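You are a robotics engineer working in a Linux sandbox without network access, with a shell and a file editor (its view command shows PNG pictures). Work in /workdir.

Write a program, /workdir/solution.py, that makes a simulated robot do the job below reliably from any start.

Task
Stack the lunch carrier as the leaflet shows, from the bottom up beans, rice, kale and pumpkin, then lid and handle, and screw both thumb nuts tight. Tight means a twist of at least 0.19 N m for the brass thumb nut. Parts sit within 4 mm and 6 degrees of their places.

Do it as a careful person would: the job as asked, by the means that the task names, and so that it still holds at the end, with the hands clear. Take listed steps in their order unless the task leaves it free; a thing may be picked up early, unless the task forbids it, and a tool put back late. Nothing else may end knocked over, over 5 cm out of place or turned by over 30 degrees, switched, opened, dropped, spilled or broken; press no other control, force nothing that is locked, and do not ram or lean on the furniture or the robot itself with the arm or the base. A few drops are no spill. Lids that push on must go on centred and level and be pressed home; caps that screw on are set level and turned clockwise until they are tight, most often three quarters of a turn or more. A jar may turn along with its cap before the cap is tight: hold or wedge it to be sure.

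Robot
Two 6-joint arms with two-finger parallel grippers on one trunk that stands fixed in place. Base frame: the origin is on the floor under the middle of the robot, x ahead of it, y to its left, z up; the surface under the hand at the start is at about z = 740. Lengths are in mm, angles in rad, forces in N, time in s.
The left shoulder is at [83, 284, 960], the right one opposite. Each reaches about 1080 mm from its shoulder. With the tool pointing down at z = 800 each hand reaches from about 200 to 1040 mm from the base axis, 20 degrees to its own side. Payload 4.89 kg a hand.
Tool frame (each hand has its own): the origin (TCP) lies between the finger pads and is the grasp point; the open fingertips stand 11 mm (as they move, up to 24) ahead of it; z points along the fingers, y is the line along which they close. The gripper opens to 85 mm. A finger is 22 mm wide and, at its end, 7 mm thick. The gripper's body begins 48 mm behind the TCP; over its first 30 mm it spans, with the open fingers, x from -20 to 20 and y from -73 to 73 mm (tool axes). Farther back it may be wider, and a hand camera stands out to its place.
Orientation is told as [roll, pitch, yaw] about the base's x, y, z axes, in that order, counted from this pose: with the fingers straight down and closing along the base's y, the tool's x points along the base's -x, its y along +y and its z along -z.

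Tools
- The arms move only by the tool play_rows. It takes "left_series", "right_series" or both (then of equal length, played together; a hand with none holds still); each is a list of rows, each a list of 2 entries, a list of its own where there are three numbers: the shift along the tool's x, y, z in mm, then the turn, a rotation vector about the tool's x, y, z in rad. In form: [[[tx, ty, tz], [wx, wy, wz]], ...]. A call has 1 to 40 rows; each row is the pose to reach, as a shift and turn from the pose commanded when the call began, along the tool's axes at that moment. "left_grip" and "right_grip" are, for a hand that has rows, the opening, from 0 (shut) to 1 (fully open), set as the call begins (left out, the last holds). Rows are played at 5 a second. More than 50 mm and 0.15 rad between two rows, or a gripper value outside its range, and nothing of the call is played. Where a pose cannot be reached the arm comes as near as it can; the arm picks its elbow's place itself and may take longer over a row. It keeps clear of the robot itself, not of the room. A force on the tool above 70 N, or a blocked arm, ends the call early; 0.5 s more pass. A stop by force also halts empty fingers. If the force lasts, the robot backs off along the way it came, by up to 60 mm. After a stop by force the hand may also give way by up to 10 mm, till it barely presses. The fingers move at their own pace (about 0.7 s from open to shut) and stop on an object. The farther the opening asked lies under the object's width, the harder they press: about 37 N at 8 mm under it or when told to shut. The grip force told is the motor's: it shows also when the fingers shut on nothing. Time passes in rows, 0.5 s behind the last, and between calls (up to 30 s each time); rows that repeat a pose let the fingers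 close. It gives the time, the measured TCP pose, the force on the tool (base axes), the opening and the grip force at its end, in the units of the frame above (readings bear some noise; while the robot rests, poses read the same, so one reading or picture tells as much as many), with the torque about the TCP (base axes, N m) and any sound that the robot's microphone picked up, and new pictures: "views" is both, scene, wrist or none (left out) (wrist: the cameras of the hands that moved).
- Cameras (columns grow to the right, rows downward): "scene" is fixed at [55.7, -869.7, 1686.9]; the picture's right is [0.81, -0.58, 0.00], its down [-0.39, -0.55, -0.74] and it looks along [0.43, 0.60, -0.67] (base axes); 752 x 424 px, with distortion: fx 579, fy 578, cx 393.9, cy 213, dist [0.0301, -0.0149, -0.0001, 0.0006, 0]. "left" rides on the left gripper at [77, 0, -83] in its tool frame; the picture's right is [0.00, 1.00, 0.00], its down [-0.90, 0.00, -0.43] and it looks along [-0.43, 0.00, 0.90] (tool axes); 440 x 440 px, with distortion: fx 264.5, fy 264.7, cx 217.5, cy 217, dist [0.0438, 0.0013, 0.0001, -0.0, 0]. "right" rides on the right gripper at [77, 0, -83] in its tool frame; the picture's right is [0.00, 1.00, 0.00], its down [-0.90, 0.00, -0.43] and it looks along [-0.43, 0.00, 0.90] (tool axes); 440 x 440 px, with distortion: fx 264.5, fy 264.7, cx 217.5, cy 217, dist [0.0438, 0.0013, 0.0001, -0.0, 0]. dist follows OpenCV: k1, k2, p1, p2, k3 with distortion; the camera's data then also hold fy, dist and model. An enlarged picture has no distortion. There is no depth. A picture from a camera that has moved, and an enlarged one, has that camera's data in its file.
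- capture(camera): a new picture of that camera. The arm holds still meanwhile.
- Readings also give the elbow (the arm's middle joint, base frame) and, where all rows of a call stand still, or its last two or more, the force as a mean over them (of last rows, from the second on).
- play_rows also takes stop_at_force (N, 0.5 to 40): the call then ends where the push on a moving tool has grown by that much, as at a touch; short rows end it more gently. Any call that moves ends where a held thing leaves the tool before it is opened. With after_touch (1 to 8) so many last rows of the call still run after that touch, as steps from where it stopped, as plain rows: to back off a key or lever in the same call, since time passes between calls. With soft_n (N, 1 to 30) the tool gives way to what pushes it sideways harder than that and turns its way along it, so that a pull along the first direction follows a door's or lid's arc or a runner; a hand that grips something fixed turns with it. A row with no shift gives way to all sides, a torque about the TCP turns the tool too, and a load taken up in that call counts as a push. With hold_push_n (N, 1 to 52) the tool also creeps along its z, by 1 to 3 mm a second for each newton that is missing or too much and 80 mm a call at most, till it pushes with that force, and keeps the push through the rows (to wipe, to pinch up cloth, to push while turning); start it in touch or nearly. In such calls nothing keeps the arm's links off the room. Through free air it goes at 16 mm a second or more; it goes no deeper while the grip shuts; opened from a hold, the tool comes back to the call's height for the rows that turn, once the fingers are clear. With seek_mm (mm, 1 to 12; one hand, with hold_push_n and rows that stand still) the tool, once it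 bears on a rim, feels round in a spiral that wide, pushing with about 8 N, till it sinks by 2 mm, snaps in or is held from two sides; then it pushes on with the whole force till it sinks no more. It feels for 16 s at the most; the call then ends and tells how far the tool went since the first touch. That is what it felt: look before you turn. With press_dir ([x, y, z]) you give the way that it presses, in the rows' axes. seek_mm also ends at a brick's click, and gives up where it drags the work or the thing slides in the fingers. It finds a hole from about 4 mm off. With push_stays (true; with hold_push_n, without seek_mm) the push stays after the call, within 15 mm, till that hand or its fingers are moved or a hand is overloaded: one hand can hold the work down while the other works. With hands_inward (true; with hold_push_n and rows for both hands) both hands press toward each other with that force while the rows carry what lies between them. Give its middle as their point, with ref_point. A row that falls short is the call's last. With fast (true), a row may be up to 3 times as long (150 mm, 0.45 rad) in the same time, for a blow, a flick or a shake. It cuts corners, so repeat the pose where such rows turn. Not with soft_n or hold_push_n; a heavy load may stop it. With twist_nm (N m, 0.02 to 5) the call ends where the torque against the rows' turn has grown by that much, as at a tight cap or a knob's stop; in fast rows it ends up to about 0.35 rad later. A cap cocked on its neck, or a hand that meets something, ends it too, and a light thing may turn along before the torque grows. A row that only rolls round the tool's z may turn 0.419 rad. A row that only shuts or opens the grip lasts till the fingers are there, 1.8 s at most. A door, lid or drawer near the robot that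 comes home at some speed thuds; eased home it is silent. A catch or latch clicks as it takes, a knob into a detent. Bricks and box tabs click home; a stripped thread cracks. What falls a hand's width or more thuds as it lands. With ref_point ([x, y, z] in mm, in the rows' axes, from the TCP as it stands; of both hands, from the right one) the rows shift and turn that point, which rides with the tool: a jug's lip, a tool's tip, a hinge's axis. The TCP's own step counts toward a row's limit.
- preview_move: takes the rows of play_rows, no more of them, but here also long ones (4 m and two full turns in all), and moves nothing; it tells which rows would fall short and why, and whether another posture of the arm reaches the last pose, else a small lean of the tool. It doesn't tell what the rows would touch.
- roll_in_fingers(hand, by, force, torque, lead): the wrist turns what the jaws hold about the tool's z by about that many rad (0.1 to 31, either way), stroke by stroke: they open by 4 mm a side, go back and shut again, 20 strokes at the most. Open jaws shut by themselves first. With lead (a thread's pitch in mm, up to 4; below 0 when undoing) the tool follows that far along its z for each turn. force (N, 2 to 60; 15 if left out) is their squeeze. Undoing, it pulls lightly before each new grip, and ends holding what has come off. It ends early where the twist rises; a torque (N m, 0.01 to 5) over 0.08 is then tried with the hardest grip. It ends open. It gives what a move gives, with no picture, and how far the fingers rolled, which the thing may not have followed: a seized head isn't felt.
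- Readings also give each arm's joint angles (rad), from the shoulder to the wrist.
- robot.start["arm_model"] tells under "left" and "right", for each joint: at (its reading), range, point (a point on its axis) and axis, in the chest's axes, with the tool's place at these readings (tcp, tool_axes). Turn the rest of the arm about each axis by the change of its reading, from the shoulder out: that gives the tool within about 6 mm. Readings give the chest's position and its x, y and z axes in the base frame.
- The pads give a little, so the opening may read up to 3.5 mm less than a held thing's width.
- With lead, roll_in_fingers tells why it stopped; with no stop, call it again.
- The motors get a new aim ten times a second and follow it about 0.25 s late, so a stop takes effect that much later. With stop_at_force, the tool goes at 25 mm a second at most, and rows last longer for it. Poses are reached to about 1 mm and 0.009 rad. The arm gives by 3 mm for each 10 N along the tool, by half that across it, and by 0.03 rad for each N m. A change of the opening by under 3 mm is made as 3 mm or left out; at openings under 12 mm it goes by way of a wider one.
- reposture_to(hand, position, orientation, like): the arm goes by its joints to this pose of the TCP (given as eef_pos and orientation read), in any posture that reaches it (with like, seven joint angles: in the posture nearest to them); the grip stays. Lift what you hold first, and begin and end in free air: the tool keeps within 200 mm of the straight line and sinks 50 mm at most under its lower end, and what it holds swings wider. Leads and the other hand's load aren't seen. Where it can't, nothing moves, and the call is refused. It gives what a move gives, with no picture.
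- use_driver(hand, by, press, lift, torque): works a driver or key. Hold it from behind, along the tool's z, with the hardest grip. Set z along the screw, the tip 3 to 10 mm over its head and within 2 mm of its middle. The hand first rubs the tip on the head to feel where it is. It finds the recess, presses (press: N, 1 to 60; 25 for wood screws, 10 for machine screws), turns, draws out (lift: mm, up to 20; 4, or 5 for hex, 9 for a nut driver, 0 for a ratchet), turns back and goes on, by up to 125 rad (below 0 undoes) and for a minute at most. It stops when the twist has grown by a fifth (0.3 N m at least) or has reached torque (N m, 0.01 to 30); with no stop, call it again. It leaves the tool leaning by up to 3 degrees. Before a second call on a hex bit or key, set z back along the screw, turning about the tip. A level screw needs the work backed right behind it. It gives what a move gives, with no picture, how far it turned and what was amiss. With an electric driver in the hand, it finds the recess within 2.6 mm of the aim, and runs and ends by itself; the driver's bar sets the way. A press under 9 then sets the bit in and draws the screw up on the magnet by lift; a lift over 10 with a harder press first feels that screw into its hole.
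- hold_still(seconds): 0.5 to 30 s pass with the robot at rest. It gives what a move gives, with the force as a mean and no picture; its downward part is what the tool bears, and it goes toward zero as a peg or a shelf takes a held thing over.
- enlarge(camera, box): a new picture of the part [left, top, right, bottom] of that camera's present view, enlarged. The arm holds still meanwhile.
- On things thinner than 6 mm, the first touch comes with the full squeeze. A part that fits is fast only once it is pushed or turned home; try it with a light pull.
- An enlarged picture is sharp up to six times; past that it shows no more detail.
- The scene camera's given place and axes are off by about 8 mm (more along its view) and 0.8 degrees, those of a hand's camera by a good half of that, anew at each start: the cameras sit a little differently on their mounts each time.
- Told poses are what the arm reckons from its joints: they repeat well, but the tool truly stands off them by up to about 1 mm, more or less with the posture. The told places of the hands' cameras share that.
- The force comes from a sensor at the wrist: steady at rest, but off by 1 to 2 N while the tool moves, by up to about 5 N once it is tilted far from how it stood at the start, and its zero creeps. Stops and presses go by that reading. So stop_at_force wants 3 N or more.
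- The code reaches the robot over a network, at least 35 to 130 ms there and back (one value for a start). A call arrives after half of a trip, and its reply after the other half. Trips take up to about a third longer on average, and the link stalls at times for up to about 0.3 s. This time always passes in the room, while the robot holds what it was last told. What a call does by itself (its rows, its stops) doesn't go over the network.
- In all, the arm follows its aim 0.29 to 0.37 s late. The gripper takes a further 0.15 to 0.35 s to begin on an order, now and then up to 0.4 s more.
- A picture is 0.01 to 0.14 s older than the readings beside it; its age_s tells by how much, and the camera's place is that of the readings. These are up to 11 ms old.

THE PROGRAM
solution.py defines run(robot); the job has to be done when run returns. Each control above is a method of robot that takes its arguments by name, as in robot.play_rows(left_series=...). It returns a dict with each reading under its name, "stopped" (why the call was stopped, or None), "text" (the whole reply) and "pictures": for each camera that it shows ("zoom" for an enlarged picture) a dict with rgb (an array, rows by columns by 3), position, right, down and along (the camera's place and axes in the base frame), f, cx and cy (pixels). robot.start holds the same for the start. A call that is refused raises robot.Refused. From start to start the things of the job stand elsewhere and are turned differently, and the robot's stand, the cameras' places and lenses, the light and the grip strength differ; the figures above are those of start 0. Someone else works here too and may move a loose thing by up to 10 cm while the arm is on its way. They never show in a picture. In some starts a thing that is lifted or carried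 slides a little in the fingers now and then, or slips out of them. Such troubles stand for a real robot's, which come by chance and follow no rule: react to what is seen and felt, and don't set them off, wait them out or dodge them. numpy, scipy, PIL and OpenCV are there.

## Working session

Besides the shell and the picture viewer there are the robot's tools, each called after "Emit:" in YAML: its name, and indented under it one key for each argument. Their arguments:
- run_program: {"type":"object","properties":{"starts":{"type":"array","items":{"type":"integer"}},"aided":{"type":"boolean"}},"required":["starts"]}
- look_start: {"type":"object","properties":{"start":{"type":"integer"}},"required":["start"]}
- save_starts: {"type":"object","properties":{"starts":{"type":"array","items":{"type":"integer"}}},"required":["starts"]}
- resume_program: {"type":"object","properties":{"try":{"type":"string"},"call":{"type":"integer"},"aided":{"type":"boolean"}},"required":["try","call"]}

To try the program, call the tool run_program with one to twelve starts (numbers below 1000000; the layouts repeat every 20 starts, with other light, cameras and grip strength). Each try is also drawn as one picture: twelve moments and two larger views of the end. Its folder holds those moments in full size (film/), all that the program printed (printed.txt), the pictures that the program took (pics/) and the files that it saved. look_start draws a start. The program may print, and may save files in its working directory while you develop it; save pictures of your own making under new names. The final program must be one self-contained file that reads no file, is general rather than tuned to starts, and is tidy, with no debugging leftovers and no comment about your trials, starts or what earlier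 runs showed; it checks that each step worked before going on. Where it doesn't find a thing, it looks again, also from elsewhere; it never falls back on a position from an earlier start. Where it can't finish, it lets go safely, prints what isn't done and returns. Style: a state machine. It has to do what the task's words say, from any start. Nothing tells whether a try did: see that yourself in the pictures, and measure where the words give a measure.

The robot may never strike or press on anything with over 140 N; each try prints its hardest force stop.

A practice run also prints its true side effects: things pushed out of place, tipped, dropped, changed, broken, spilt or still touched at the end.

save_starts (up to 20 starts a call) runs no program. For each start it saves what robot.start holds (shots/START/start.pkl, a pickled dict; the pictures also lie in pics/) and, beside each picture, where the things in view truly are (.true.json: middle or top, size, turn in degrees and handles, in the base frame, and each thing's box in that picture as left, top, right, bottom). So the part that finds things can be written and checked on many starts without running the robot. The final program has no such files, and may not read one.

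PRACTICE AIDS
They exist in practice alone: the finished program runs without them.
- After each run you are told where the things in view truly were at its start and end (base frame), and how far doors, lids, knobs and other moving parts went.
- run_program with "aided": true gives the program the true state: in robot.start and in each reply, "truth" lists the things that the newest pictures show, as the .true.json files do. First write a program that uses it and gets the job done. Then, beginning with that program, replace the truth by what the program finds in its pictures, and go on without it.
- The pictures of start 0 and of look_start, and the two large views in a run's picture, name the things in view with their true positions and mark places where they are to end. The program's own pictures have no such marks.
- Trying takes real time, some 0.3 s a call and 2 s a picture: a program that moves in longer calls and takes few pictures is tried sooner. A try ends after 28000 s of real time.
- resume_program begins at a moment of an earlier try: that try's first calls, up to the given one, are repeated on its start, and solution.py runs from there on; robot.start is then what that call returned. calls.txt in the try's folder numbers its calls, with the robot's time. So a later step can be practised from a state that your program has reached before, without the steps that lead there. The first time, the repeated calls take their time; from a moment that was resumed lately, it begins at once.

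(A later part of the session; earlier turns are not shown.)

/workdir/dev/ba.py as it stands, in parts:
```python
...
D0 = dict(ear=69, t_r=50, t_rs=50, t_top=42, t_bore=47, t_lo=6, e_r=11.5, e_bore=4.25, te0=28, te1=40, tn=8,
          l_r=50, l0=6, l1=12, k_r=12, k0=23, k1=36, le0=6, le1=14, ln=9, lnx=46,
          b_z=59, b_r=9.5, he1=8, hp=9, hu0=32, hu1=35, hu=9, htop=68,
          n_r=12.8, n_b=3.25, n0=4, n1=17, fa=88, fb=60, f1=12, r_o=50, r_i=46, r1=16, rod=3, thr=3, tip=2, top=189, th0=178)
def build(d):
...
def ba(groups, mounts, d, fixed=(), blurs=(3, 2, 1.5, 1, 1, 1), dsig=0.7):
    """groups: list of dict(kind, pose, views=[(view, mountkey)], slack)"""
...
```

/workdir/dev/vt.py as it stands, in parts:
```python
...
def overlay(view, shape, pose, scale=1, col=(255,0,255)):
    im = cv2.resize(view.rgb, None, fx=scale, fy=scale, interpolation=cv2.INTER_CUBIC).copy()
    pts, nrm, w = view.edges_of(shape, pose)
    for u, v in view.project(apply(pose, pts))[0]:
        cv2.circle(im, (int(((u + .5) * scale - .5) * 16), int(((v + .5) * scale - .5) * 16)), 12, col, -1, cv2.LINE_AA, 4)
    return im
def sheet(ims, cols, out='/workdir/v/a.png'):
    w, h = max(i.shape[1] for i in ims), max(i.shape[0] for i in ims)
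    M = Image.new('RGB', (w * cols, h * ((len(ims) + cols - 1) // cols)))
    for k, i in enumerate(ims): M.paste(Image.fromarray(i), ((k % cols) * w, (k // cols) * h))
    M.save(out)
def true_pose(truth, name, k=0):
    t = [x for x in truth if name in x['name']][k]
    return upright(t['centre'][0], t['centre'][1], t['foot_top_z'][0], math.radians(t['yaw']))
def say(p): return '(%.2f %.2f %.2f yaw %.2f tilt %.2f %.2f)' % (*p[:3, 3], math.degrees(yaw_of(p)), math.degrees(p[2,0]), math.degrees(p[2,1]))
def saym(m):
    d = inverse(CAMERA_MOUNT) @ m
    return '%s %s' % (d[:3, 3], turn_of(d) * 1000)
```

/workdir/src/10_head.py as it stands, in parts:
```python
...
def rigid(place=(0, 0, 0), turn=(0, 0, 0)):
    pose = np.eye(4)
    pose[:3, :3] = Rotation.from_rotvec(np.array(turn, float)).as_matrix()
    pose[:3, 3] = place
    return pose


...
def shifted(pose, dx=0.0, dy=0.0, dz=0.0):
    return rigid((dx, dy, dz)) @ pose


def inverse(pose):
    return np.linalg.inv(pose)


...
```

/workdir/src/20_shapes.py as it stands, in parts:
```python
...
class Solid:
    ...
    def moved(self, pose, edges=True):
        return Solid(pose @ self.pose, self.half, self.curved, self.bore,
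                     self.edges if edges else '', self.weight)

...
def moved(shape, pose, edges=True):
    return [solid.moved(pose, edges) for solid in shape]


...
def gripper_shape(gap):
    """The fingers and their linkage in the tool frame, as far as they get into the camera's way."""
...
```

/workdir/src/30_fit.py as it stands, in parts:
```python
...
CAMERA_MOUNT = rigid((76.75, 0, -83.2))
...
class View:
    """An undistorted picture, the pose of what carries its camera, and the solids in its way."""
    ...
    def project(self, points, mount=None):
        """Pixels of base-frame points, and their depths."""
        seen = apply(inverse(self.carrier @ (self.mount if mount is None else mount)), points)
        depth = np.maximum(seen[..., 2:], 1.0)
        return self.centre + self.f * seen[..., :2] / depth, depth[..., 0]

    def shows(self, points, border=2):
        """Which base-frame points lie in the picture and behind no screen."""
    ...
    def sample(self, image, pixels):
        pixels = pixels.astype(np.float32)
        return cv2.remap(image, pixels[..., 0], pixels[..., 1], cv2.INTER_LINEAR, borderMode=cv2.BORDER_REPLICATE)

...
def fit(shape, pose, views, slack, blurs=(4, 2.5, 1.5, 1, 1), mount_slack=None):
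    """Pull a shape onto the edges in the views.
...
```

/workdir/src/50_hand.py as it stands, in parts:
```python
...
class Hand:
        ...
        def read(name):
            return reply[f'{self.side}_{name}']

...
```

```bash
cd /workdir && cat > dev/a1.py <<'E'
exec(open('/workdir/dev/vt.py').read())
ims=[]
for s in (20,23,26):
    log=pickle.load(open(f'/workdir/runs/016_start{s}/log.pkl','rb'))
    print(s,[(e['tag'][0],e['side'][0]) for e in log])
    ims+=[np.asarray(e['pic']['rgb']) for e in log if e['tag']=='survey']
sheet(ims,4)
for t in log[0]['truth']: print(t)
E
python3 dev/a1.py; cat dev/e5.py; cat dev/e8.py
```

```text
20 [('s', 'l'), ('s', 'l'), ('s', 'r'), ('s', 'r'), ('c', 'l'), ('t', 'l'), ('t', 'l'), ('c', 'l'), ('t', 'l'), ('t', 'l'), ('c', 'l'), ('t', 'l'), ('t', 'l'), ('c', 'l'), ('t', 'l'), ('t', 'l'), ('c', 'l'), ('t', 'l'), ('t', 'l'), ('c', 'l'), ('t', 'l'), ('t', 'l'), ('c', 'r'), ('t', 'r'), ('t', 'r'), ('c', 'r'), ('t', 'r'), ('t', 'r'), ('c', 'r'), ('t', 'r'), ('t', 'r'), ('c', 'r'), ('t', 'r'), ('t', 'r'), ('c', 'r'), ('t', 'r'), ('t', 'r'), ('c', 'r'), ('t', 'r'), ('t', 'r')]
23 [('s', 'l'), ('s', 'l'), ('s', 'r'), ('s', 'r'), ('c', 'l'), ('t', 'l'), ('t', 'l'), ('c', 'l'), ('t', 'l'), ('t', 'l'), ('c', 'l'), ('t', 'l'), ('t', 'l'), ('c', 'l'), ('t', 'l'), ('t', 'l'), ('c', 'l'), ('t', 'l'), ('t', 'l'), ('c', 'l'), ('t', 'l'), ('t', 'l'), ('c', 'r'), ('t', 'r'), ('t', 'r'), ('c', 'r'), ('t', 'r'), ('t', 'r'), ('c', 'r'), ('t', 'r'), ('t', 'r'), ('c', 'r'), ('t', 'r'), ('t', 'r'), ('c', 'r'), ('t', 'r'), ('t', 'r'), ('c', 'r'), ('t', 'r'), ('t', 'r')]
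26 [('s', 'l'), ('s', 'l'), ('s', 'r'), ('s', 'r'), ('c', 'l'), ('t', 'l'), ('t', 'l'), ('c', 'l'), ('t', 'l'), ('t', 'l'), ('c', 'l'), ('t', 'l'), ('t', 'l'), ('c', 'l'), ('t', 'l'), ('t', 'l'), ('c', 'l'), ('t', 'l'), ('t', 'l'), ('c', 'l'), ('t', 'l'), ('t', 'l'), ('c', 'r'), ('t', 'r'), ('t', 'r'), ('c', 'r'), ('t', 'r'), ('t', 'r'), ('c', 'r'), ('t', 'r'), ('t', 'r'), ('c', 'r'), ('t', 'r'), ('t', 'r'), ('c', 'r'), ('t', 'r'), ('t', 'r'), ('c', 'r'), ('t', 'r'), ('t', 'r')]
{'name': 'lunch carrier frame', 'centre': [597.0, 37.0, 834.0], 'size': [176.0, 120.0, 189.0], 'yaw': -115.0, 'tilt': 0, 'foot_top_z': [740.0, 929.0]}
{'name': 'blue bean tin', 'centre': [807.0, -223.0, 761.0], 'size': [161.0, 100.0, 42.0], 'yaw': 179.0, 'tilt': 0, 'foot_top_z': [740.0, 782.0]}
{'name': 'red rice tin', 'centre': [508.0, 394.0, 761.0], 'size': [161.0, 100.0, 42.0], 'yaw': 132.0, 'tilt': 0, 'foot_top_z': [740.0, 782.0]}
{'name': 'yellow kale tin', 'centre': [520.0, -233.0, 761.0], 'size': [161.0, 100.0, 42.0], 'yaw': 74.0, 'tilt': 0, 'foot_top_z': [740.0, 782.0]}
{'name': 'green pumpkin tin', 'centre': [763.0, 137.0, 761.0], 'size': [161.0, 100.0, 42.0], 'yaw': -85.0, 'tilt': 0, 'foot_top_z': [740.0, 782.0]}
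{'name': 'lunch carrier lid', 'centre': [783.0, -52.0, 758.0], 'size': [161.0, 100.0, 36.0], 'yaw': -86.0, 'tilt': 0, 'foot_top_z': [740.0, 776.0]}
{'name': 'lunch carrier handle', 'centre': [900.0, -379.0, 774.0], 'size': [161.0, 23.0, 68.0], 'yaw': -12.0, 'tilt': 0, 'foot_top_z': [740.0, 808.0]}
{'name': 'brass thumb nut', 'centre': [854.0, 124.0, 748.0], 'size': [26.0, 26.0, 17.0], 'yaw': -138.0, 'tilt': 0, 'foot_top_z': [740.0, 757.0]}
{'name': 'brass thumb nut', 'centre': [869.0, 214.0, 748.0], 'size': [26.0, 26.0, 17.0], 'yaw': 147.0, 'tilt': 0, 'foot_top_z': [740.0, 757.0]}
PARK = {'left': [380, 430, 1100], 'right': [380, -430, 1100]}
def near(a, ref=0.0, period=math.pi):
    return ref + (a - ref + period / 2) % period - period / 2
def spec(name):
    # yaw offset, side offset, tcp z, opening
    if 'lid' in name: return math.pi / 2, 0, 776 + 21 - 14, 0.55
    if 'handle' in name: return math.pi / 2, 0, 808 + 14 - 18, 1.0
    if 'nut' in name: return 0, 0, 740 + 21 + 5, 0.55
    return 0, 48.5, 788, 0.25
def tr(r, name):
    ts = truth(r, name)
    if 'nut' in name: ts = [t for t in ts if t['centre'][2] < 800] or ts
    return ts[0]
def pick(robot, A, name):
    off, so, z, op = spec(name)
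    for k in range(4):
        r = robot.capture(camera='scene')
        for h in (200, 60):
            t = tr(r, name); c = np.array(t['centre']); a = near(math.radians(t['yaw']) + off) if 'nut' not in name else 0
            R = down(a); g = c + R[:, 1] * so * (1 if A.side == 'left' else -1); g[2] = z
            if k == 0 or h < 100: r = A.go(g + [0, 0, h], R, grip=op, views='wrist')
        t = tr(r, name); c = np.array(t['centre']); a = near(math.radians(t['yaw']) + off) if 'nut' not in name else 0
        R = down(a); g = c + R[:, 1] * so * (1 if A.side == 'left' else -1); g[2] = z
        A.go(g + [0, 0, 30], R); r = A.go(g, R, stop_at_force=5); brief(r, A.side)
        r = A.go(grip=0, hold=1, views='wrist'); brief(r, A.side)
        r = A.go(g + [0, 0, 60], step=15, hold=3, views='wrist'); brief(r, A.side); show(r, name)
        if not r['stopped']: break
    zoom_scene(robot, g + [0, 0, 40], 100)
    r = A.go([g[0], g[1], 1040], step=25, views='wrist'); brief(r, A.side)
    return r
def place(robot, A, name, r):
    off, so, z, op = spec(name)
    f = truth(robot.capture(camera='scene'), 'frame')[0]
    a = near(math.radians(f['yaw']) + off); R = down(a)
    g = np.array(f['centre']) + R[:, 1] * so * (1 if A.side == 'left' else -1); g[2] = 1040
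    r = A.go(g, R, step=30)
    ear_low = 24 if so else 0
    z1 = z - 740 - ear_low + 929 + 8
    r = A.go([g[0], g[1], z1], views='wrist')
    for k in range(3):
        t = tr(r, name); f = truth(r, 'frame')[0]
        d = np.array(f['centre']) - t['centre']; d[2] = 0
        dy = near(math.radians(f['yaw'] - t['yaw']))
        if not d.any() and abs(dy) < 0.01: break
        Q = Rot.from_euler('z', dy).as_matrix(); c = np.array([t['centre'][0], t['centre'][1], A.p[2]])
        r = A.go(c + Q @ (A.p - c) + d * 0.8, Q @ A.R, hold=2, views='wrist')
    show(r, name); show(r, 'frame')
    r = A.go([A.p[0], A.p[1], 790], stop_at_force=6, views='both'); brief(r, A.side); show(r, name); show(r, 'frame')
    r = A.go(grip=op * 0.8 if 'handle' not in name else 1, hold=3)
    r = A.go([A.p[0], A.p[1], 1050], views='wrist'); show(r, name); show(r, 'frame')
def run(robot):
    L, Rr = Arm(robot, 'left'), Arm(robot, 'right')
    L.go(PARK['left']); Rr.go(PARK['right'])
    for name, A in (('blue', Rr), ('red', L), ('yellow', Rr), ('green', L), ('lid', Rr), ('handle', Rr)):
        print('---', name)
        r = pick(robot, A, name)
        place(robot, A, name, r)
        A.go(PARK[A.side], down(0))
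        f = truth(robot.capture(camera='scene'), 'frame')[0]
        zoom_scene(robot, [f['centre'][0], f['centre'][1], 860], 260)
    zoom_scene(robot, [f['centre'][0], f['centre'][1], 930], 110)
    pick(robot, L, 'nut')
PARK = {'left': [380, 430, 1100], 'right': [380, -430, 1100]}
def near(a, ref=0.0, period=math.pi):
    return ref + (a - ref + period / 2) % period - period / 2
def spec(name):
    # yaw offset, side offset, tcp z, opening
    if 'lid' in name: return math.pi / 2, 0, 776 + 21 - 14, 0.55
    if 'handle' in name: return math.pi / 2, 0, 808 + 14 - 18, 1.0
    if 'nut' in name: return 0, 0, 740 + 21 + 5, 0.55
    return 0, 48.5, 788, 0.25
def tr(r, name):
    ts = truth(r, name)
    if 'nut' in name: ts = [t for t in ts if t['centre'][2] < 800] or ts
    return ts[0]
def pick(robot, A, name):
    off, so, z, op = spec(name)
    for k in range(4):
        r = robot.capture(camera='scene')
        for h in (200, 60):
            t = tr(r, name); c = np.array(t['centre']); a = near(math.radians(t['yaw']) + off) if 'nut' not in name else 0
            R = down(a); g = c + R[:, 1] * so * (1 if A.side == 'left' else -1); g[2] = z
            if k == 0 or h < 100: r = A.go(g + [0, 0, h], R, grip=op, views='wrist')
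        t = tr(r, name); c = np.array(t['centre']); a = near(math.radians(t['yaw']) + off) if 'nut' not in name else 0
        R = down(a); g = c + R[:, 1] * so * (1 if A.side == 'left' else -1); g[2] = z
        A.go(g + [0, 0, 30], R); r = A.go(g, R, stop_at_force=5); brief(r, A.side)
        r = A.go(grip=0, hold=1, views='wrist'); brief(r, A.side)
        r = A.go(g + [0, 0, 60], step=15, hold=3, views='wrist'); brief(r, A.side); show(r, name)
        if not r['stopped']: break
    zoom_scene(robot, g + [0, 0, 40], 100)
    r = A.go([g[0], g[1], 1040], step=25, views='wrist'); brief(r, A.side)
    return r
def run(robot):
    A = Arm(robot, 'left')
    r = robot.capture(camera='scene'); robot.start['pictures'].update(r['pictures']); print(r['text'], r.keys()); r = robot.start
    if r['left_finger_gap'] < 20: pick(robot, A, 'nut')
    rod = np.array([680.5, -54.6, 929]); a = math.radians(7)
    A.go([A.p[0], A.p[1], 1060])
    R = down(a)
    r = A.go([rod[0] - 2, rod[1], 1060], R)
    r = A.go([rod[0] - 2, rod[1], 965], views='wrist')
    for k in range(2):
        t = [t for t in truth(r, 'nut') if t['centre'][2] > 800][0]
        d = rod - t['centre']; d[2] = 0
        r = A.go(A.p + d * 0.8, hold=2, views='wrist')
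    r = A.go(A.p - [0, 0, 30], step=3, stop_at_force=4, views='wrist'); brief(r, 'left')
    r = A.go(hold=3, hold_push_n=6, views='wrist'); brief(r, 'left'); A.sync()
    A.go(grip=0.42, hold=2)
    settle(A, np.array([680.5, -54.6, 949.5]), down(a)); brief(A.last, 'left')
    r = A.go(views='wrist'); show(r, 'nut')
    z = 952.5
    def stroke(yaw, zz, grip, wait, turn=0.4, tail=0, **kw):
        d = A.R.T @ (np.array([680.6, -54.7, zz]) - A.p)
        w = Rot.from_matrix(A.R.T @ down(yaw)).as_rotvec()
        n = max(1, int(math.ceil(abs(w[2]) / turn)))
        rows = [[[0, 0, 0], [0, 0, 0]]] * wait + [[[0,0,0], [0, 0, w[2] * (i + 1) / n]] for i in range(n)] + [[d.tolist(), w.tolist()]] * tail
        r = robot.play_rows(left_series=rows, left_grip=grip, **kw); A.last = r
        if tail: A.p = A.p + A.R @ d; A.R = down(yaw)
        else: A.R = A.R @ Rot.from_rotvec([0,0,w[2]]).as_matrix()
        if r['stopped']: A.sync()
        return r
    for k in range(50):
        r = stroke(a + 0.6, z, 0.42, 3, tail=1); m0 = r['left_moment'][2]; p0 = r['left_eef_pos']
        r = stroke(a - 0.6, z, 0, 4, views='wrist' if k > 27 or k % 6 == 0 else 'none'); z -= 0.19
        if k > 27 or k % 6 == 0:
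            t = [t for t in truth(r, 'nut') if t['centre'][2] > 800][0]; f = truth(r, 'frame')[0]
            print(k, r['clock'], p0, r['left_eef_pos'], r['left_orientation'][2], r['left_contact_force'], m0, r['left_moment'][2], t['centre'], t['yaw'], f['centre'], f['yaw'], r['stopped'], [l for l in r['text'].split('\n') if 'sound' in l or 'crack' in l])
            if abs(f['yaw'] - 7) > 15: break
```

View /workdir/v/a.png

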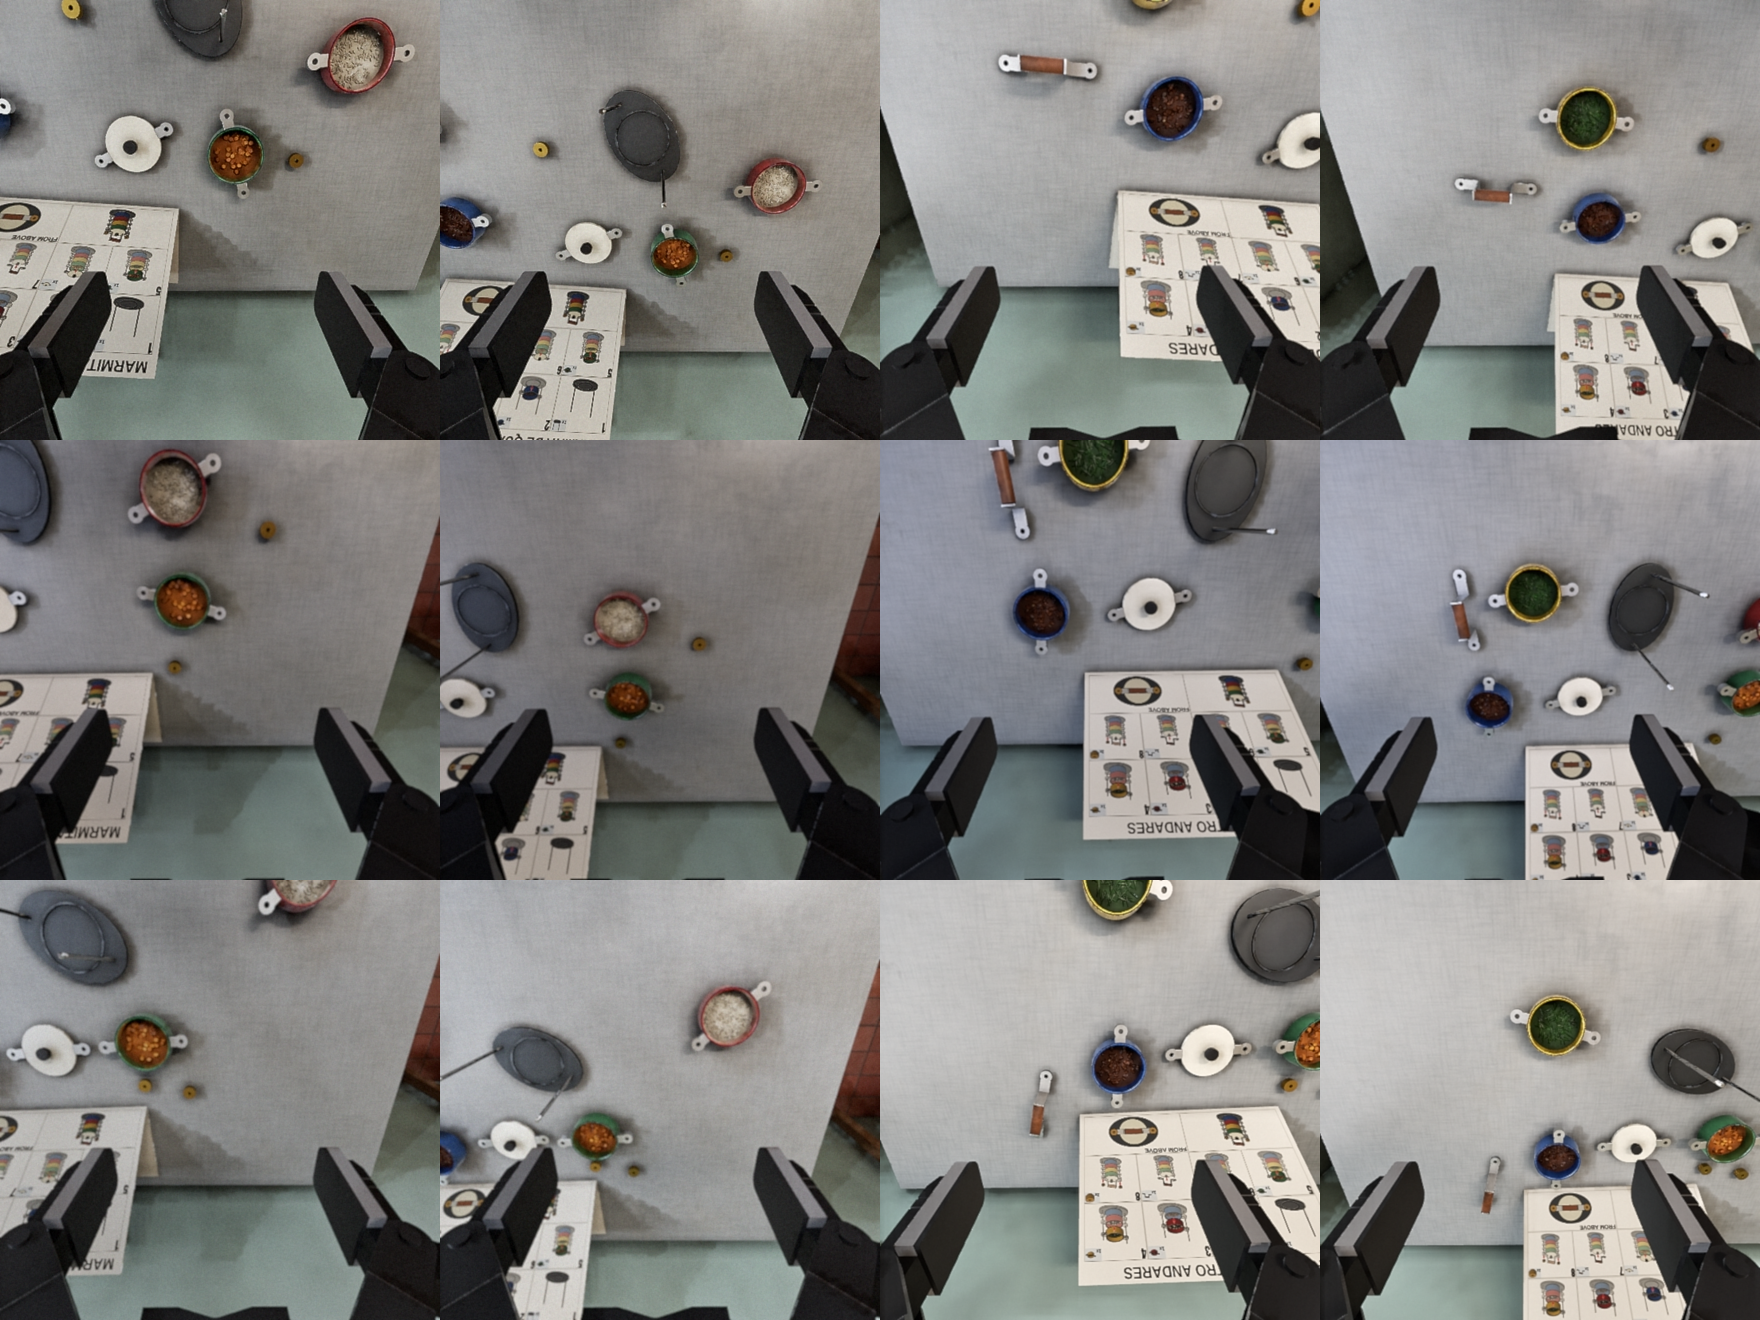

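```bash
cd /workdir && cat > dev/a2.py <<'E'
exec(open('/workdir/dev/ba.py').read())
d=dict(D0); d.update(f1=10,r_o=48,r_i=46.5,r1=12.5,rod=2.75,thr=3,tip=2.1)
free=['fa','fb','f1','r_o','r_i','r1','rod','thr','tip','top']
res={}
for s in range(20,30):
    log=pickle.load(open(f'/workdir/runs/016_start{s}/log.pkl','rb'))
    tp=true_pose([t for e in log for t in e['truth']],'frame')
    out=[]
    for side in ('left','right'):
        views=[View(e['pic'],e['tool'],CAMERA_MOUNT,moved(gripper_shape(e['gap']),e['tool'])) for e in log if e['side']==side and e['tag']=='calib']
        tips=[View(e['pic'],e['tool'],CAMERA_MOUNT,moved(gripper_shape(e['gap']),e['tool'])) for e in log if e['side']==side and e['tag']=='tip']
        t0=time.time()
        S=build(d)['frame']
        f=fit(S,tp,views,(4,4,1,.003,.003,.03),blurs=(14,10,7,5,3,2,1.5,1),mount_slack=(5,5,5,.01,.01,.01))
        for v in views+tips: v.mount=f.mount
        f2=fit(S,f.pose,views+tips,(4,4,1,.003,.003,.03),blurs=(3,2,1.5,1,1),mount_slack=(5,5,5,.01,.01,.01))
        for v in views+tips: v.mount=f2.mount
        print(s,side[0],'%.2f %.2f'%(f.match,f2.match),say(inverse(tp)@f2.pose),saym(f.mount),saym(f2.mount),'%.1fs'%(time.time()-t0))
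        res[s,side]=(f2.pose,f2.mount)
pickle.dump(res,open('/workdir/data/cal.pkl','wb'))
E
python3 dev/a2.py
```

```text
20 l 0.91 0.85 (-0.65 0.07 1.09 yaw -0.39 tilt -0.13 -0.05) [2.16 1.19 4.76] [ 7.98 -0.75  1.61] [2.32 1.04 3.97] [ 6.63 -1.9   2.23] 1.3s
20 r 0.88 0.82 (-0.50 -0.42 -0.47 yaw -0.38 tilt -0.11 -0.09) [-1.45  0.98  1.96] [-8.12 11.81  2.77] [-1.55  0.34  2.54] [-9.19 11.26  3.99] 1.2s
21 l 0.87 0.81 (-0.65 -0.44 -0.40 yaw -0.01 tilt -0.12 0.01) [ 7.07  2.7  -7.52] [-10.32   2.29  -2.51] [ 6.58  2.18 -7.51] [-11.83   3.74  -3.29] 1.3s
21 r 0.92 0.85 (-0.31 -0.47 -0.12 yaw 0.09 tilt -0.11 0.02) [-0.25 -2.03 -2.21] [ 2.21 -0.11  1.96] [-0.51 -2.63 -2.18] [0.7  0.56 1.15] 1.3s
22 l 0.86 0.79 (-0.89 0.82 -0.85 yaw -0.21 tilt -0.06 -0.06) [ 2.37 -0.72  4.36] [-2.96  6.61  4.73] [ 2.13 -1.65  5.76] [-3.79  8.02  2.95] 1.2s
22 r 0.93 0.85 (-0.20 0.72 -0.27 yaw -0.20 tilt 0.07 0.09) [0.03 3.57 2.88] [-2.58  7.39  8.89] [-0.22  3.19  3.11] [-3.32  8.66  6.04] 1.1s
23 l 0.85 0.78 (-0.18 0.47 1.84 yaw -0.09 tilt -0.04 0.02) [2.39 1.95 4.19] [ 6.1  -2.33  4.13] [2.17 2.56 2.61] [ 5.54 -2.91  7.51] 1.3s
23 r 0.91 0.81 (-0.60 0.32 -2.39 yaw -0.10 tilt -0.02 0.04) [-0.07 -3.36 -0.74] [-4.97 16.52  9.4 ] [-0.09 -4.26  0.99] [-4.72 16.05  9.91] 1.4s
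24 l 0.92 0.84 (0.75 0.09 -0.44 yaw 0.31 tilt 0.01 -0.04) [5.31 0.21 3.11] [ 4.17 -9.54  0.43] [ 5.34 -0.68  3.48] [  2.26 -10.14  -0.28] 1.3s
24 r 0.85 0.79 (-0.35 1.94 -2.04 yaw 0.14 tilt -0.02 0.13) [2.31 6.2  0.38] [ 6.87 -5.48 -1.6 ] [2.56 5.22 2.  ] [ 6.39 -7.52 -0.45] 1.3s
25 l 0.93 0.85 (-0.48 0.08 1.03 yaw 0.15 tilt 0.04 -0.00) [ 4.01 -0.58 -1.9 ] [ 6.14  3.58 -5.22] [ 4.07 -0.77 -2.67] [ 4.75  2.83 -4.36] 1.3s
25 r 0.79 0.75 (-0.31 -0.26 2.53 yaw 0.39 tilt 0.04 -0.08) [-0.68 -3.51  7.1 ] [2.25 0.8  0.4 ] [-0.49 -2.93  4.92] [ 0.9  -1.15  2.82] 1.4s
26 l 0.82 0.83 (-1.31 -0.81 -0.38 yaw -0.39 tilt -0.20 -0.13) [0.72 1.84 0.99] [3.49 4.41 0.67] [0.29 1.01 0.88] [1.05 5.44 0.76] 1.3s
26 r 0.89 0.83 (-0.95 -0.18 0.57 yaw -0.46 tilt -0.12 0.03) [ 3.8  -2.09  7.73] [4.54 5.11 6.88] [ 3.83 -2.61  7.52] [2.91 4.28 8.12] 1.2s
27 l 0.92 0.85 (-0.22 -0.15 -0.98 yaw -0.35 tilt -0.00 0.04) [-3.23 -1.77  2.56] [ 5.83 -0.16  7.33] [-3.25 -2.67  3.48] [ 4.65 -0.92  9.54] 1.4s
27 r 0.94 0.82 (-0.21 -0.78 -1.42 yaw -0.25 tilt 0.01 -0.03) [-3.05 -0.69 -0.16] [-3.55  0.09 -6.78] [-3.16 -1.35  0.81] [-3.74 -0.04 -6.53] 1.4s
28 l 0.88 0.88 (0.54 0.35 0.34 yaw -0.17 tilt 0.00 0.10) [-3.81 -1.17 -0.86] [-3.2  11.06 -4.18] [-4.02 -2.09 -1.01] [-5.91 11.68 -4.75] 1.4s
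28 r 0.87 0.83 (0.40 0.89 0.20 yaw -0.20 tilt -0.04 0.11) [ 5.43  2.9  -0.27] [ 6.15  1.64 13.41] [ 5.26  2.27 -0.17] [ 4.03  1.29 14.83] 1.4s
29 l 0.87 0.80 (-0.36 0.30 -1.45 yaw -0.22 tilt -0.05 0.00) [-0.35  0.55  5.12] [ 3.83  6.35 -3.37] [-0.61 -0.76  6.84] [ 2.14  6.43 -1.61] 1.2s
29 r 0.90 0.81 (0.10 0.73 0.69 yaw -0.22 tilt -0.05 0.08) [-0.87  0.77 -2.05] [ 1.54 -4.35 -2.77] [-0.76  0.26 -2.26] [-0.1  -5.32 -2.15] 1.3s
```

```bash
cd /workdir && cat > dev/a3.py <<'E'
exec(open('/workdir/dev/ba.py').read())
d=dict(D0); d.update(f1=10,r_o=48,r_i=46.5,r1=12.5,rod=2.75,thr=3,tip=2.1)
free=['fa','fb','f1','r_o','r_i','r1','rod','thr','tip','top']
cal=pickle.load(open('/workdir/data/cal.pkl','rb'))
ims=[]
for s in range(20,30):
    log=pickle.load(open(f'/workdir/runs/016_start{s}/log.pkl','rb'))
    groups=[];mounts={}
    for side in ('left','right'):
        pose,m=cal[s,side]
        dz=pose[2,3]-740
        pose=shifted(pose,0,0,-dz); m=rigid((0,0,dz))@m
        mounts[side]=m
        views=[(View(e['pic'],e['tool'],m,moved(gripper_shape(e['gap']),e['tool'])),side) for e in log if e['side']==side and e['tag']!='survey']
        groups.append(dict(kind='frame',pose=pose,views=views,slack=[3,3,.02,.002,.002,.02]))
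    dd,sd,mm=ba(groups,mounts,d,fixed=[k for k in d if k not in free],blurs=(2,1.5,1,1))
    print(s,' '.join('%s %.2f'%(k,dd[k]) for k in free), say(inverse(groups[0]['now'])@groups[1]['now']))
    if s in(20,23):
        g=groups[0]
        for v,_ in [g['views'][k] for k in (0,1,2,9)]: ims.append(overlay(v,build(dd)['frame'],g['now']))
sheet(ims,4)
E
python3 dev/a3.py
```

```text
20 fa 87.37 fb 59.30 f1 12.10 r_o 47.02 r_i 46.38 r1 14.32 rod 2.90 thr 2.99 tip 2.08 top 189.60 (0.16 -0.39 -0.00 yaw 0.01 tilt 0.03 -0.00)
21 fa 87.24 fb 59.26 f1 10.12 r_o 47.10 r_i 46.47 r1 11.87 rod 2.92 thr 2.97 tip 2.10 top 189.00 (0.34 -0.10 0.00 yaw 0.03 tilt 0.02 -0.01)
22 fa 87.40 fb 59.34 f1 8.06 r_o 46.96 r_i 46.39 r1 10.59 rod 2.93 thr 2.96 tip 2.10 top 188.45 (0.61 -0.19 0.00 yaw -0.07 tilt 0.11 0.11)
23 fa 87.34 fb 59.39 f1 9.40 r_o 46.94 r_i 46.46 r1 12.71 rod 2.92 thr 2.98 tip 2.10 top 188.30 (-0.43 -0.32 -0.00 yaw -0.05 tilt 0.00 -0.04)
24 fa 87.43 fb 59.25 f1 7.58 r_o 47.09 r_i 46.31 r1 10.94 rod 2.91 thr 2.94 tip 2.11 top 187.35 (-1.07 1.88 -0.00 yaw -0.11 tilt -0.04 0.19)
25 fa 87.38 fb 59.43 f1 10.04 r_o 46.97 r_i 46.46 r1 13.14 rod 2.91 thr 2.96 tip 2.12 top 187.90 (-0.03 -0.23 0.00 yaw 0.24 tilt -0.07 -0.07)
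26 fa 87.38 fb 59.27 f1 10.67 r_o 47.10 r_i 46.46 r1 12.64 rod 2.89 thr 2.97 tip 2.05 top 188.41 (0.33 0.48 0.00 yaw -0.02 tilt 0.07 0.10)
27 fa 87.47 fb 59.42 f1 6.91 r_o 47.01 r_i 46.28 r1 10.83 rod 2.94 thr 2.98 tip 2.13 top 188.37 (-0.00 -0.49 0.00 yaw -0.05 tilt 0.01 -0.04)
28 fa 87.39 fb 59.36 f1 8.99 r_o 47.01 r_i 46.42 r1 11.45 rod 2.90 thr 2.96 tip 2.10 top 189.00 (-0.10 0.41 -0.00 yaw 0.01 tilt -0.03 -0.03)
29 fa 87.49 fb 59.41 f1 4.44 r_o 47.04 r_i 46.31 r1 8.53 rod 2.92 thr 2.96 tip 2.09 top 188.01 (0.69 0.25 0.00 yaw -0.07 tilt 0.08 0.01)
```

View /workdir/v/a.png

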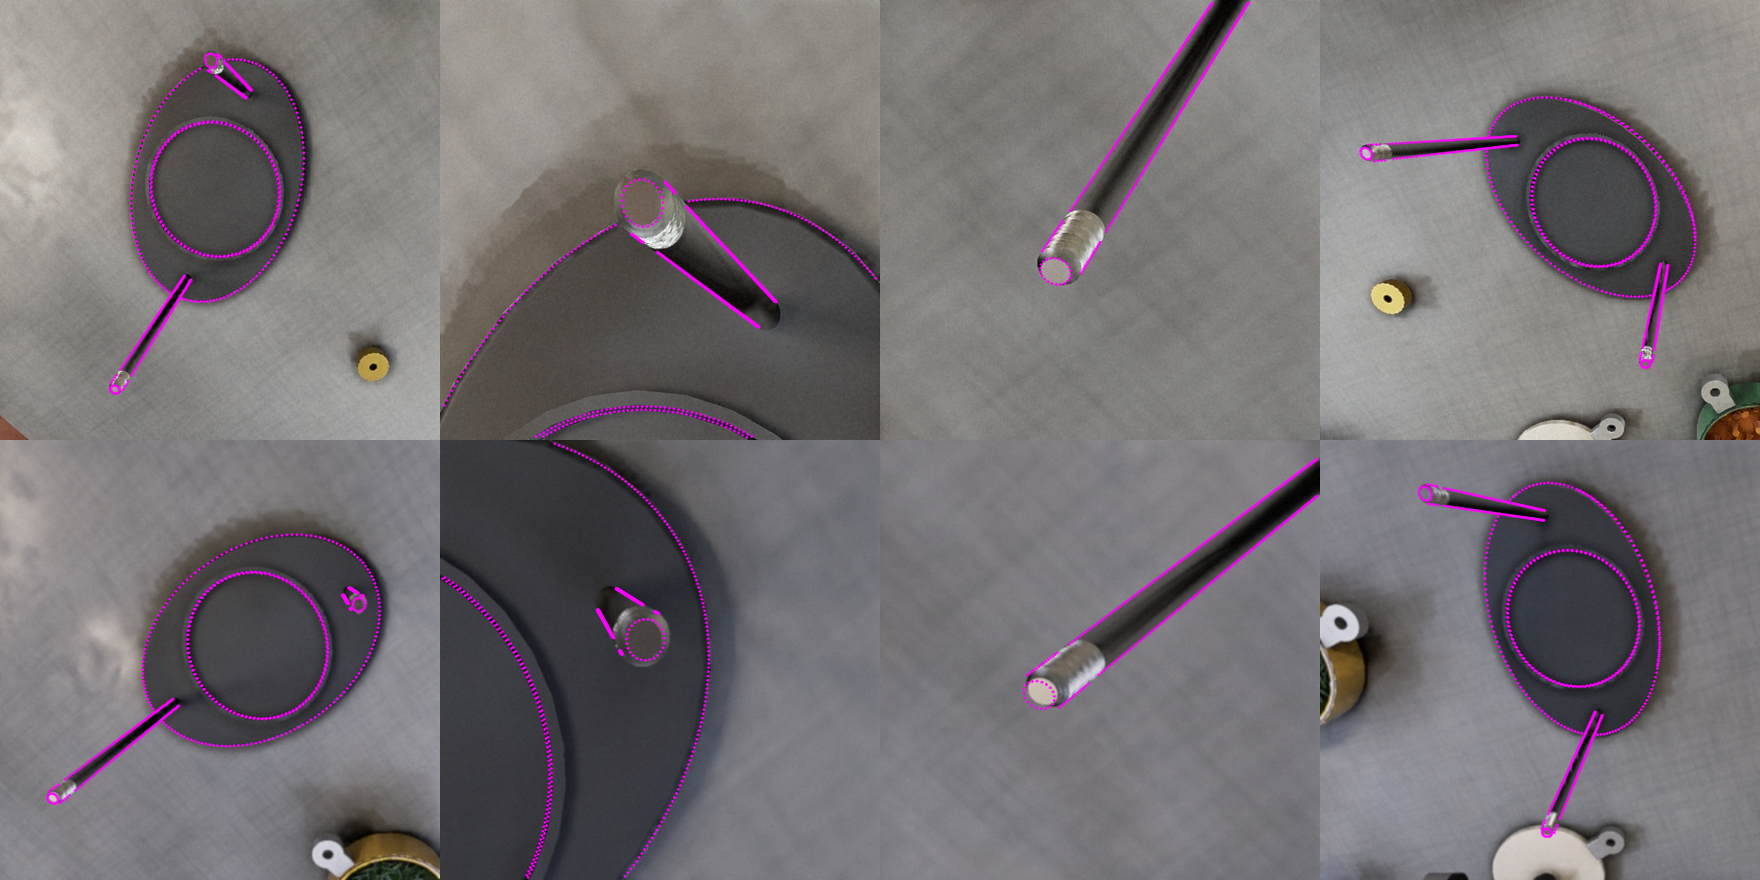

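```bash
cd /workdir
for s in 20 21 22 23 24 25 26 27 28 29; do head -c 200 runs/016_start$s/printed.txt; echo; done
cat > dev/a4.py <<'E'
exec(open('/workdir/dev/vt.py').read())
cal=pickle.load(open('/workdir/data/cal.pkl','rb'))
R={'bean':[(0,35,20),(46,50,40)],'rice':[(0,35,20),(46,50,40)],'kale':[(0,35,20),(46,50,40)],'pumpkin':[(0,35,20),(46,50,40)],
   'lid':[(25,42,12),(0,8,36)],'handle':[(0,8,60)],'nut':[(5,11,17)],'frame':[(0,50,10)]}
st={}
for s in range(20,30):
    log=pickle.load(open(f'/workdir/runs/016_start{s}/log.pkl','rb'))
    for e in log:
        if e['tag']!='survey': continue
        pose,m=cal[s,e['side']]; m=rigid((0,0,pose[2,3]-740))@m
        v=View(e['pic'],e['tool'],m,moved(gripper_shape(e['gap']),e['tool']))
        img=np.log(v.image+8)
        for t in e['truth']:
            for k,patches in R.items():
                if k not in t['name']: continue
                c=np.array(t['centre'][:2]+[740.])
                def ring(r0,r1,z):
                    g=np.mgrid[-r1:r1+1:1.,-r1:r1+1:1.].reshape(2,-1).T; r=np.hypot(*g.T); g=g[(r>=r0)&(r<=r1)]
                    p=c+np.c_[g,0*g[:,0]+z]; ok=v.shows(p)
                    return v.sample(img,v.project(p[ok])[0][None][:,:30000])[0] if ok.any() else None, ok.mean()
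                bg,_=ring(60,130,0)
                for j,pp in enumerate(patches):
                    col,sh=ring(*pp)
                    if sh>.95:
                        d=col.mean(0)-np.median(bg,0)
                        st.setdefault((k,j),[]).append([d.mean(),d[0]-d[1],d[2]-d[1]])
for k,a in st.items():
    a=np.array(a); print(k,len(a),'mean',a.mean(0),'sd',a.std(0),'min',a.min(0),'max',a.max(0))
E
python3 dev/a4.py
```

```text
left shut 28.5 right shut 27.9 
left shut 14.7 right shut 23.6 
left shut 21.8 right shut 20.9 
left shut 15.7 right shut 16.4 
left shut 17.8 right shut 16.2 
left shut 32.6 right shut 23.1 
left shut 32.3 right shut 21.9 
left shut 28.3 right shut 28.9 
left shut 23.0 right shut 18.3 
left shut 33.7 right shut 32.9 
('rice', 0) 19 mean [-0.04  0.07 -0.11] sd [0.07 0.02 0.02] min [-0.21  0.04 -0.15] max [ 0.05  0.1  -0.09]
('rice', 1) 15 mean [-0.56  0.47 -0.03] sd [0.05 0.06 0.01] min [-0.65  0.38 -0.05] max [-0.49  0.61 -0.01]
('pumpkin', 0) 22 mean [-0.85  0.57 -0.8 ] sd [0.09 0.05 0.05] min [-0.99  0.44 -0.87] max [-0.65  0.63 -0.68]
('pumpkin', 1) 22 mean [-0.58 -0.13 -0.23] sd [0.05 0.03 0.02] min [-0.7  -0.18 -0.3 ] max [-0.46 -0.05 -0.18]
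('lid', 0) 29 mean [ 0.33  0.02 -0.04] sd [0.05 0.01 0.02] min [ 0.25 -0.01 -0.07] max [ 0.45  0.04 -0.02]
('lid', 1) 32 mean [-1.12  0.03 -0.02] sd [0.14 0.02 0.03] min [-1.32 -0.02 -0.08] max [-0.75  0.06  0.07]
('nut', 0) 43 mean [-0.68  0.24 -0.74] sd [0.2  0.07 0.08] min [-1.08  0.   -0.89] max [-0.05  0.33 -0.53]
('frame', 0) 22 mean [-0.78 -0.02  0.02] sd [0.19 0.03 0.05] min [-1.08 -0.08 -0.04] max [-0.47  0.02  0.14]
('bean', 0) 22 mean [-1.48  0.46 -0.21] sd [0.1  0.04 0.05] min [-1.62  0.34 -0.28] max [-1.2   0.52 -0.12]
('bean', 1) 21 mean [-0.64 -0.15  0.31] sd [0.1  0.03 0.03] min [-0.87 -0.21  0.25] max [-0.39 -0.11  0.38]
('handle', 0) 18 mean [-0.63  0.42 -0.29] sd [0.1  0.03 0.04] min [-0.87  0.36 -0.38] max [-0.48  0.47 -0.23]
('kale', 0) 12 mean [-1.4  -0.3  -0.53] sd [0.08 0.02 0.04] min [-1.52 -0.34 -0.58] max [-1.25 -0.27 -0.44]
('kale', 1) 10 mean [-0.32  0.11 -0.47] sd [0.06 0.02 0.05] min [-0.42  0.07 -0.57] max [-0.22  0.14 -0.42]
```

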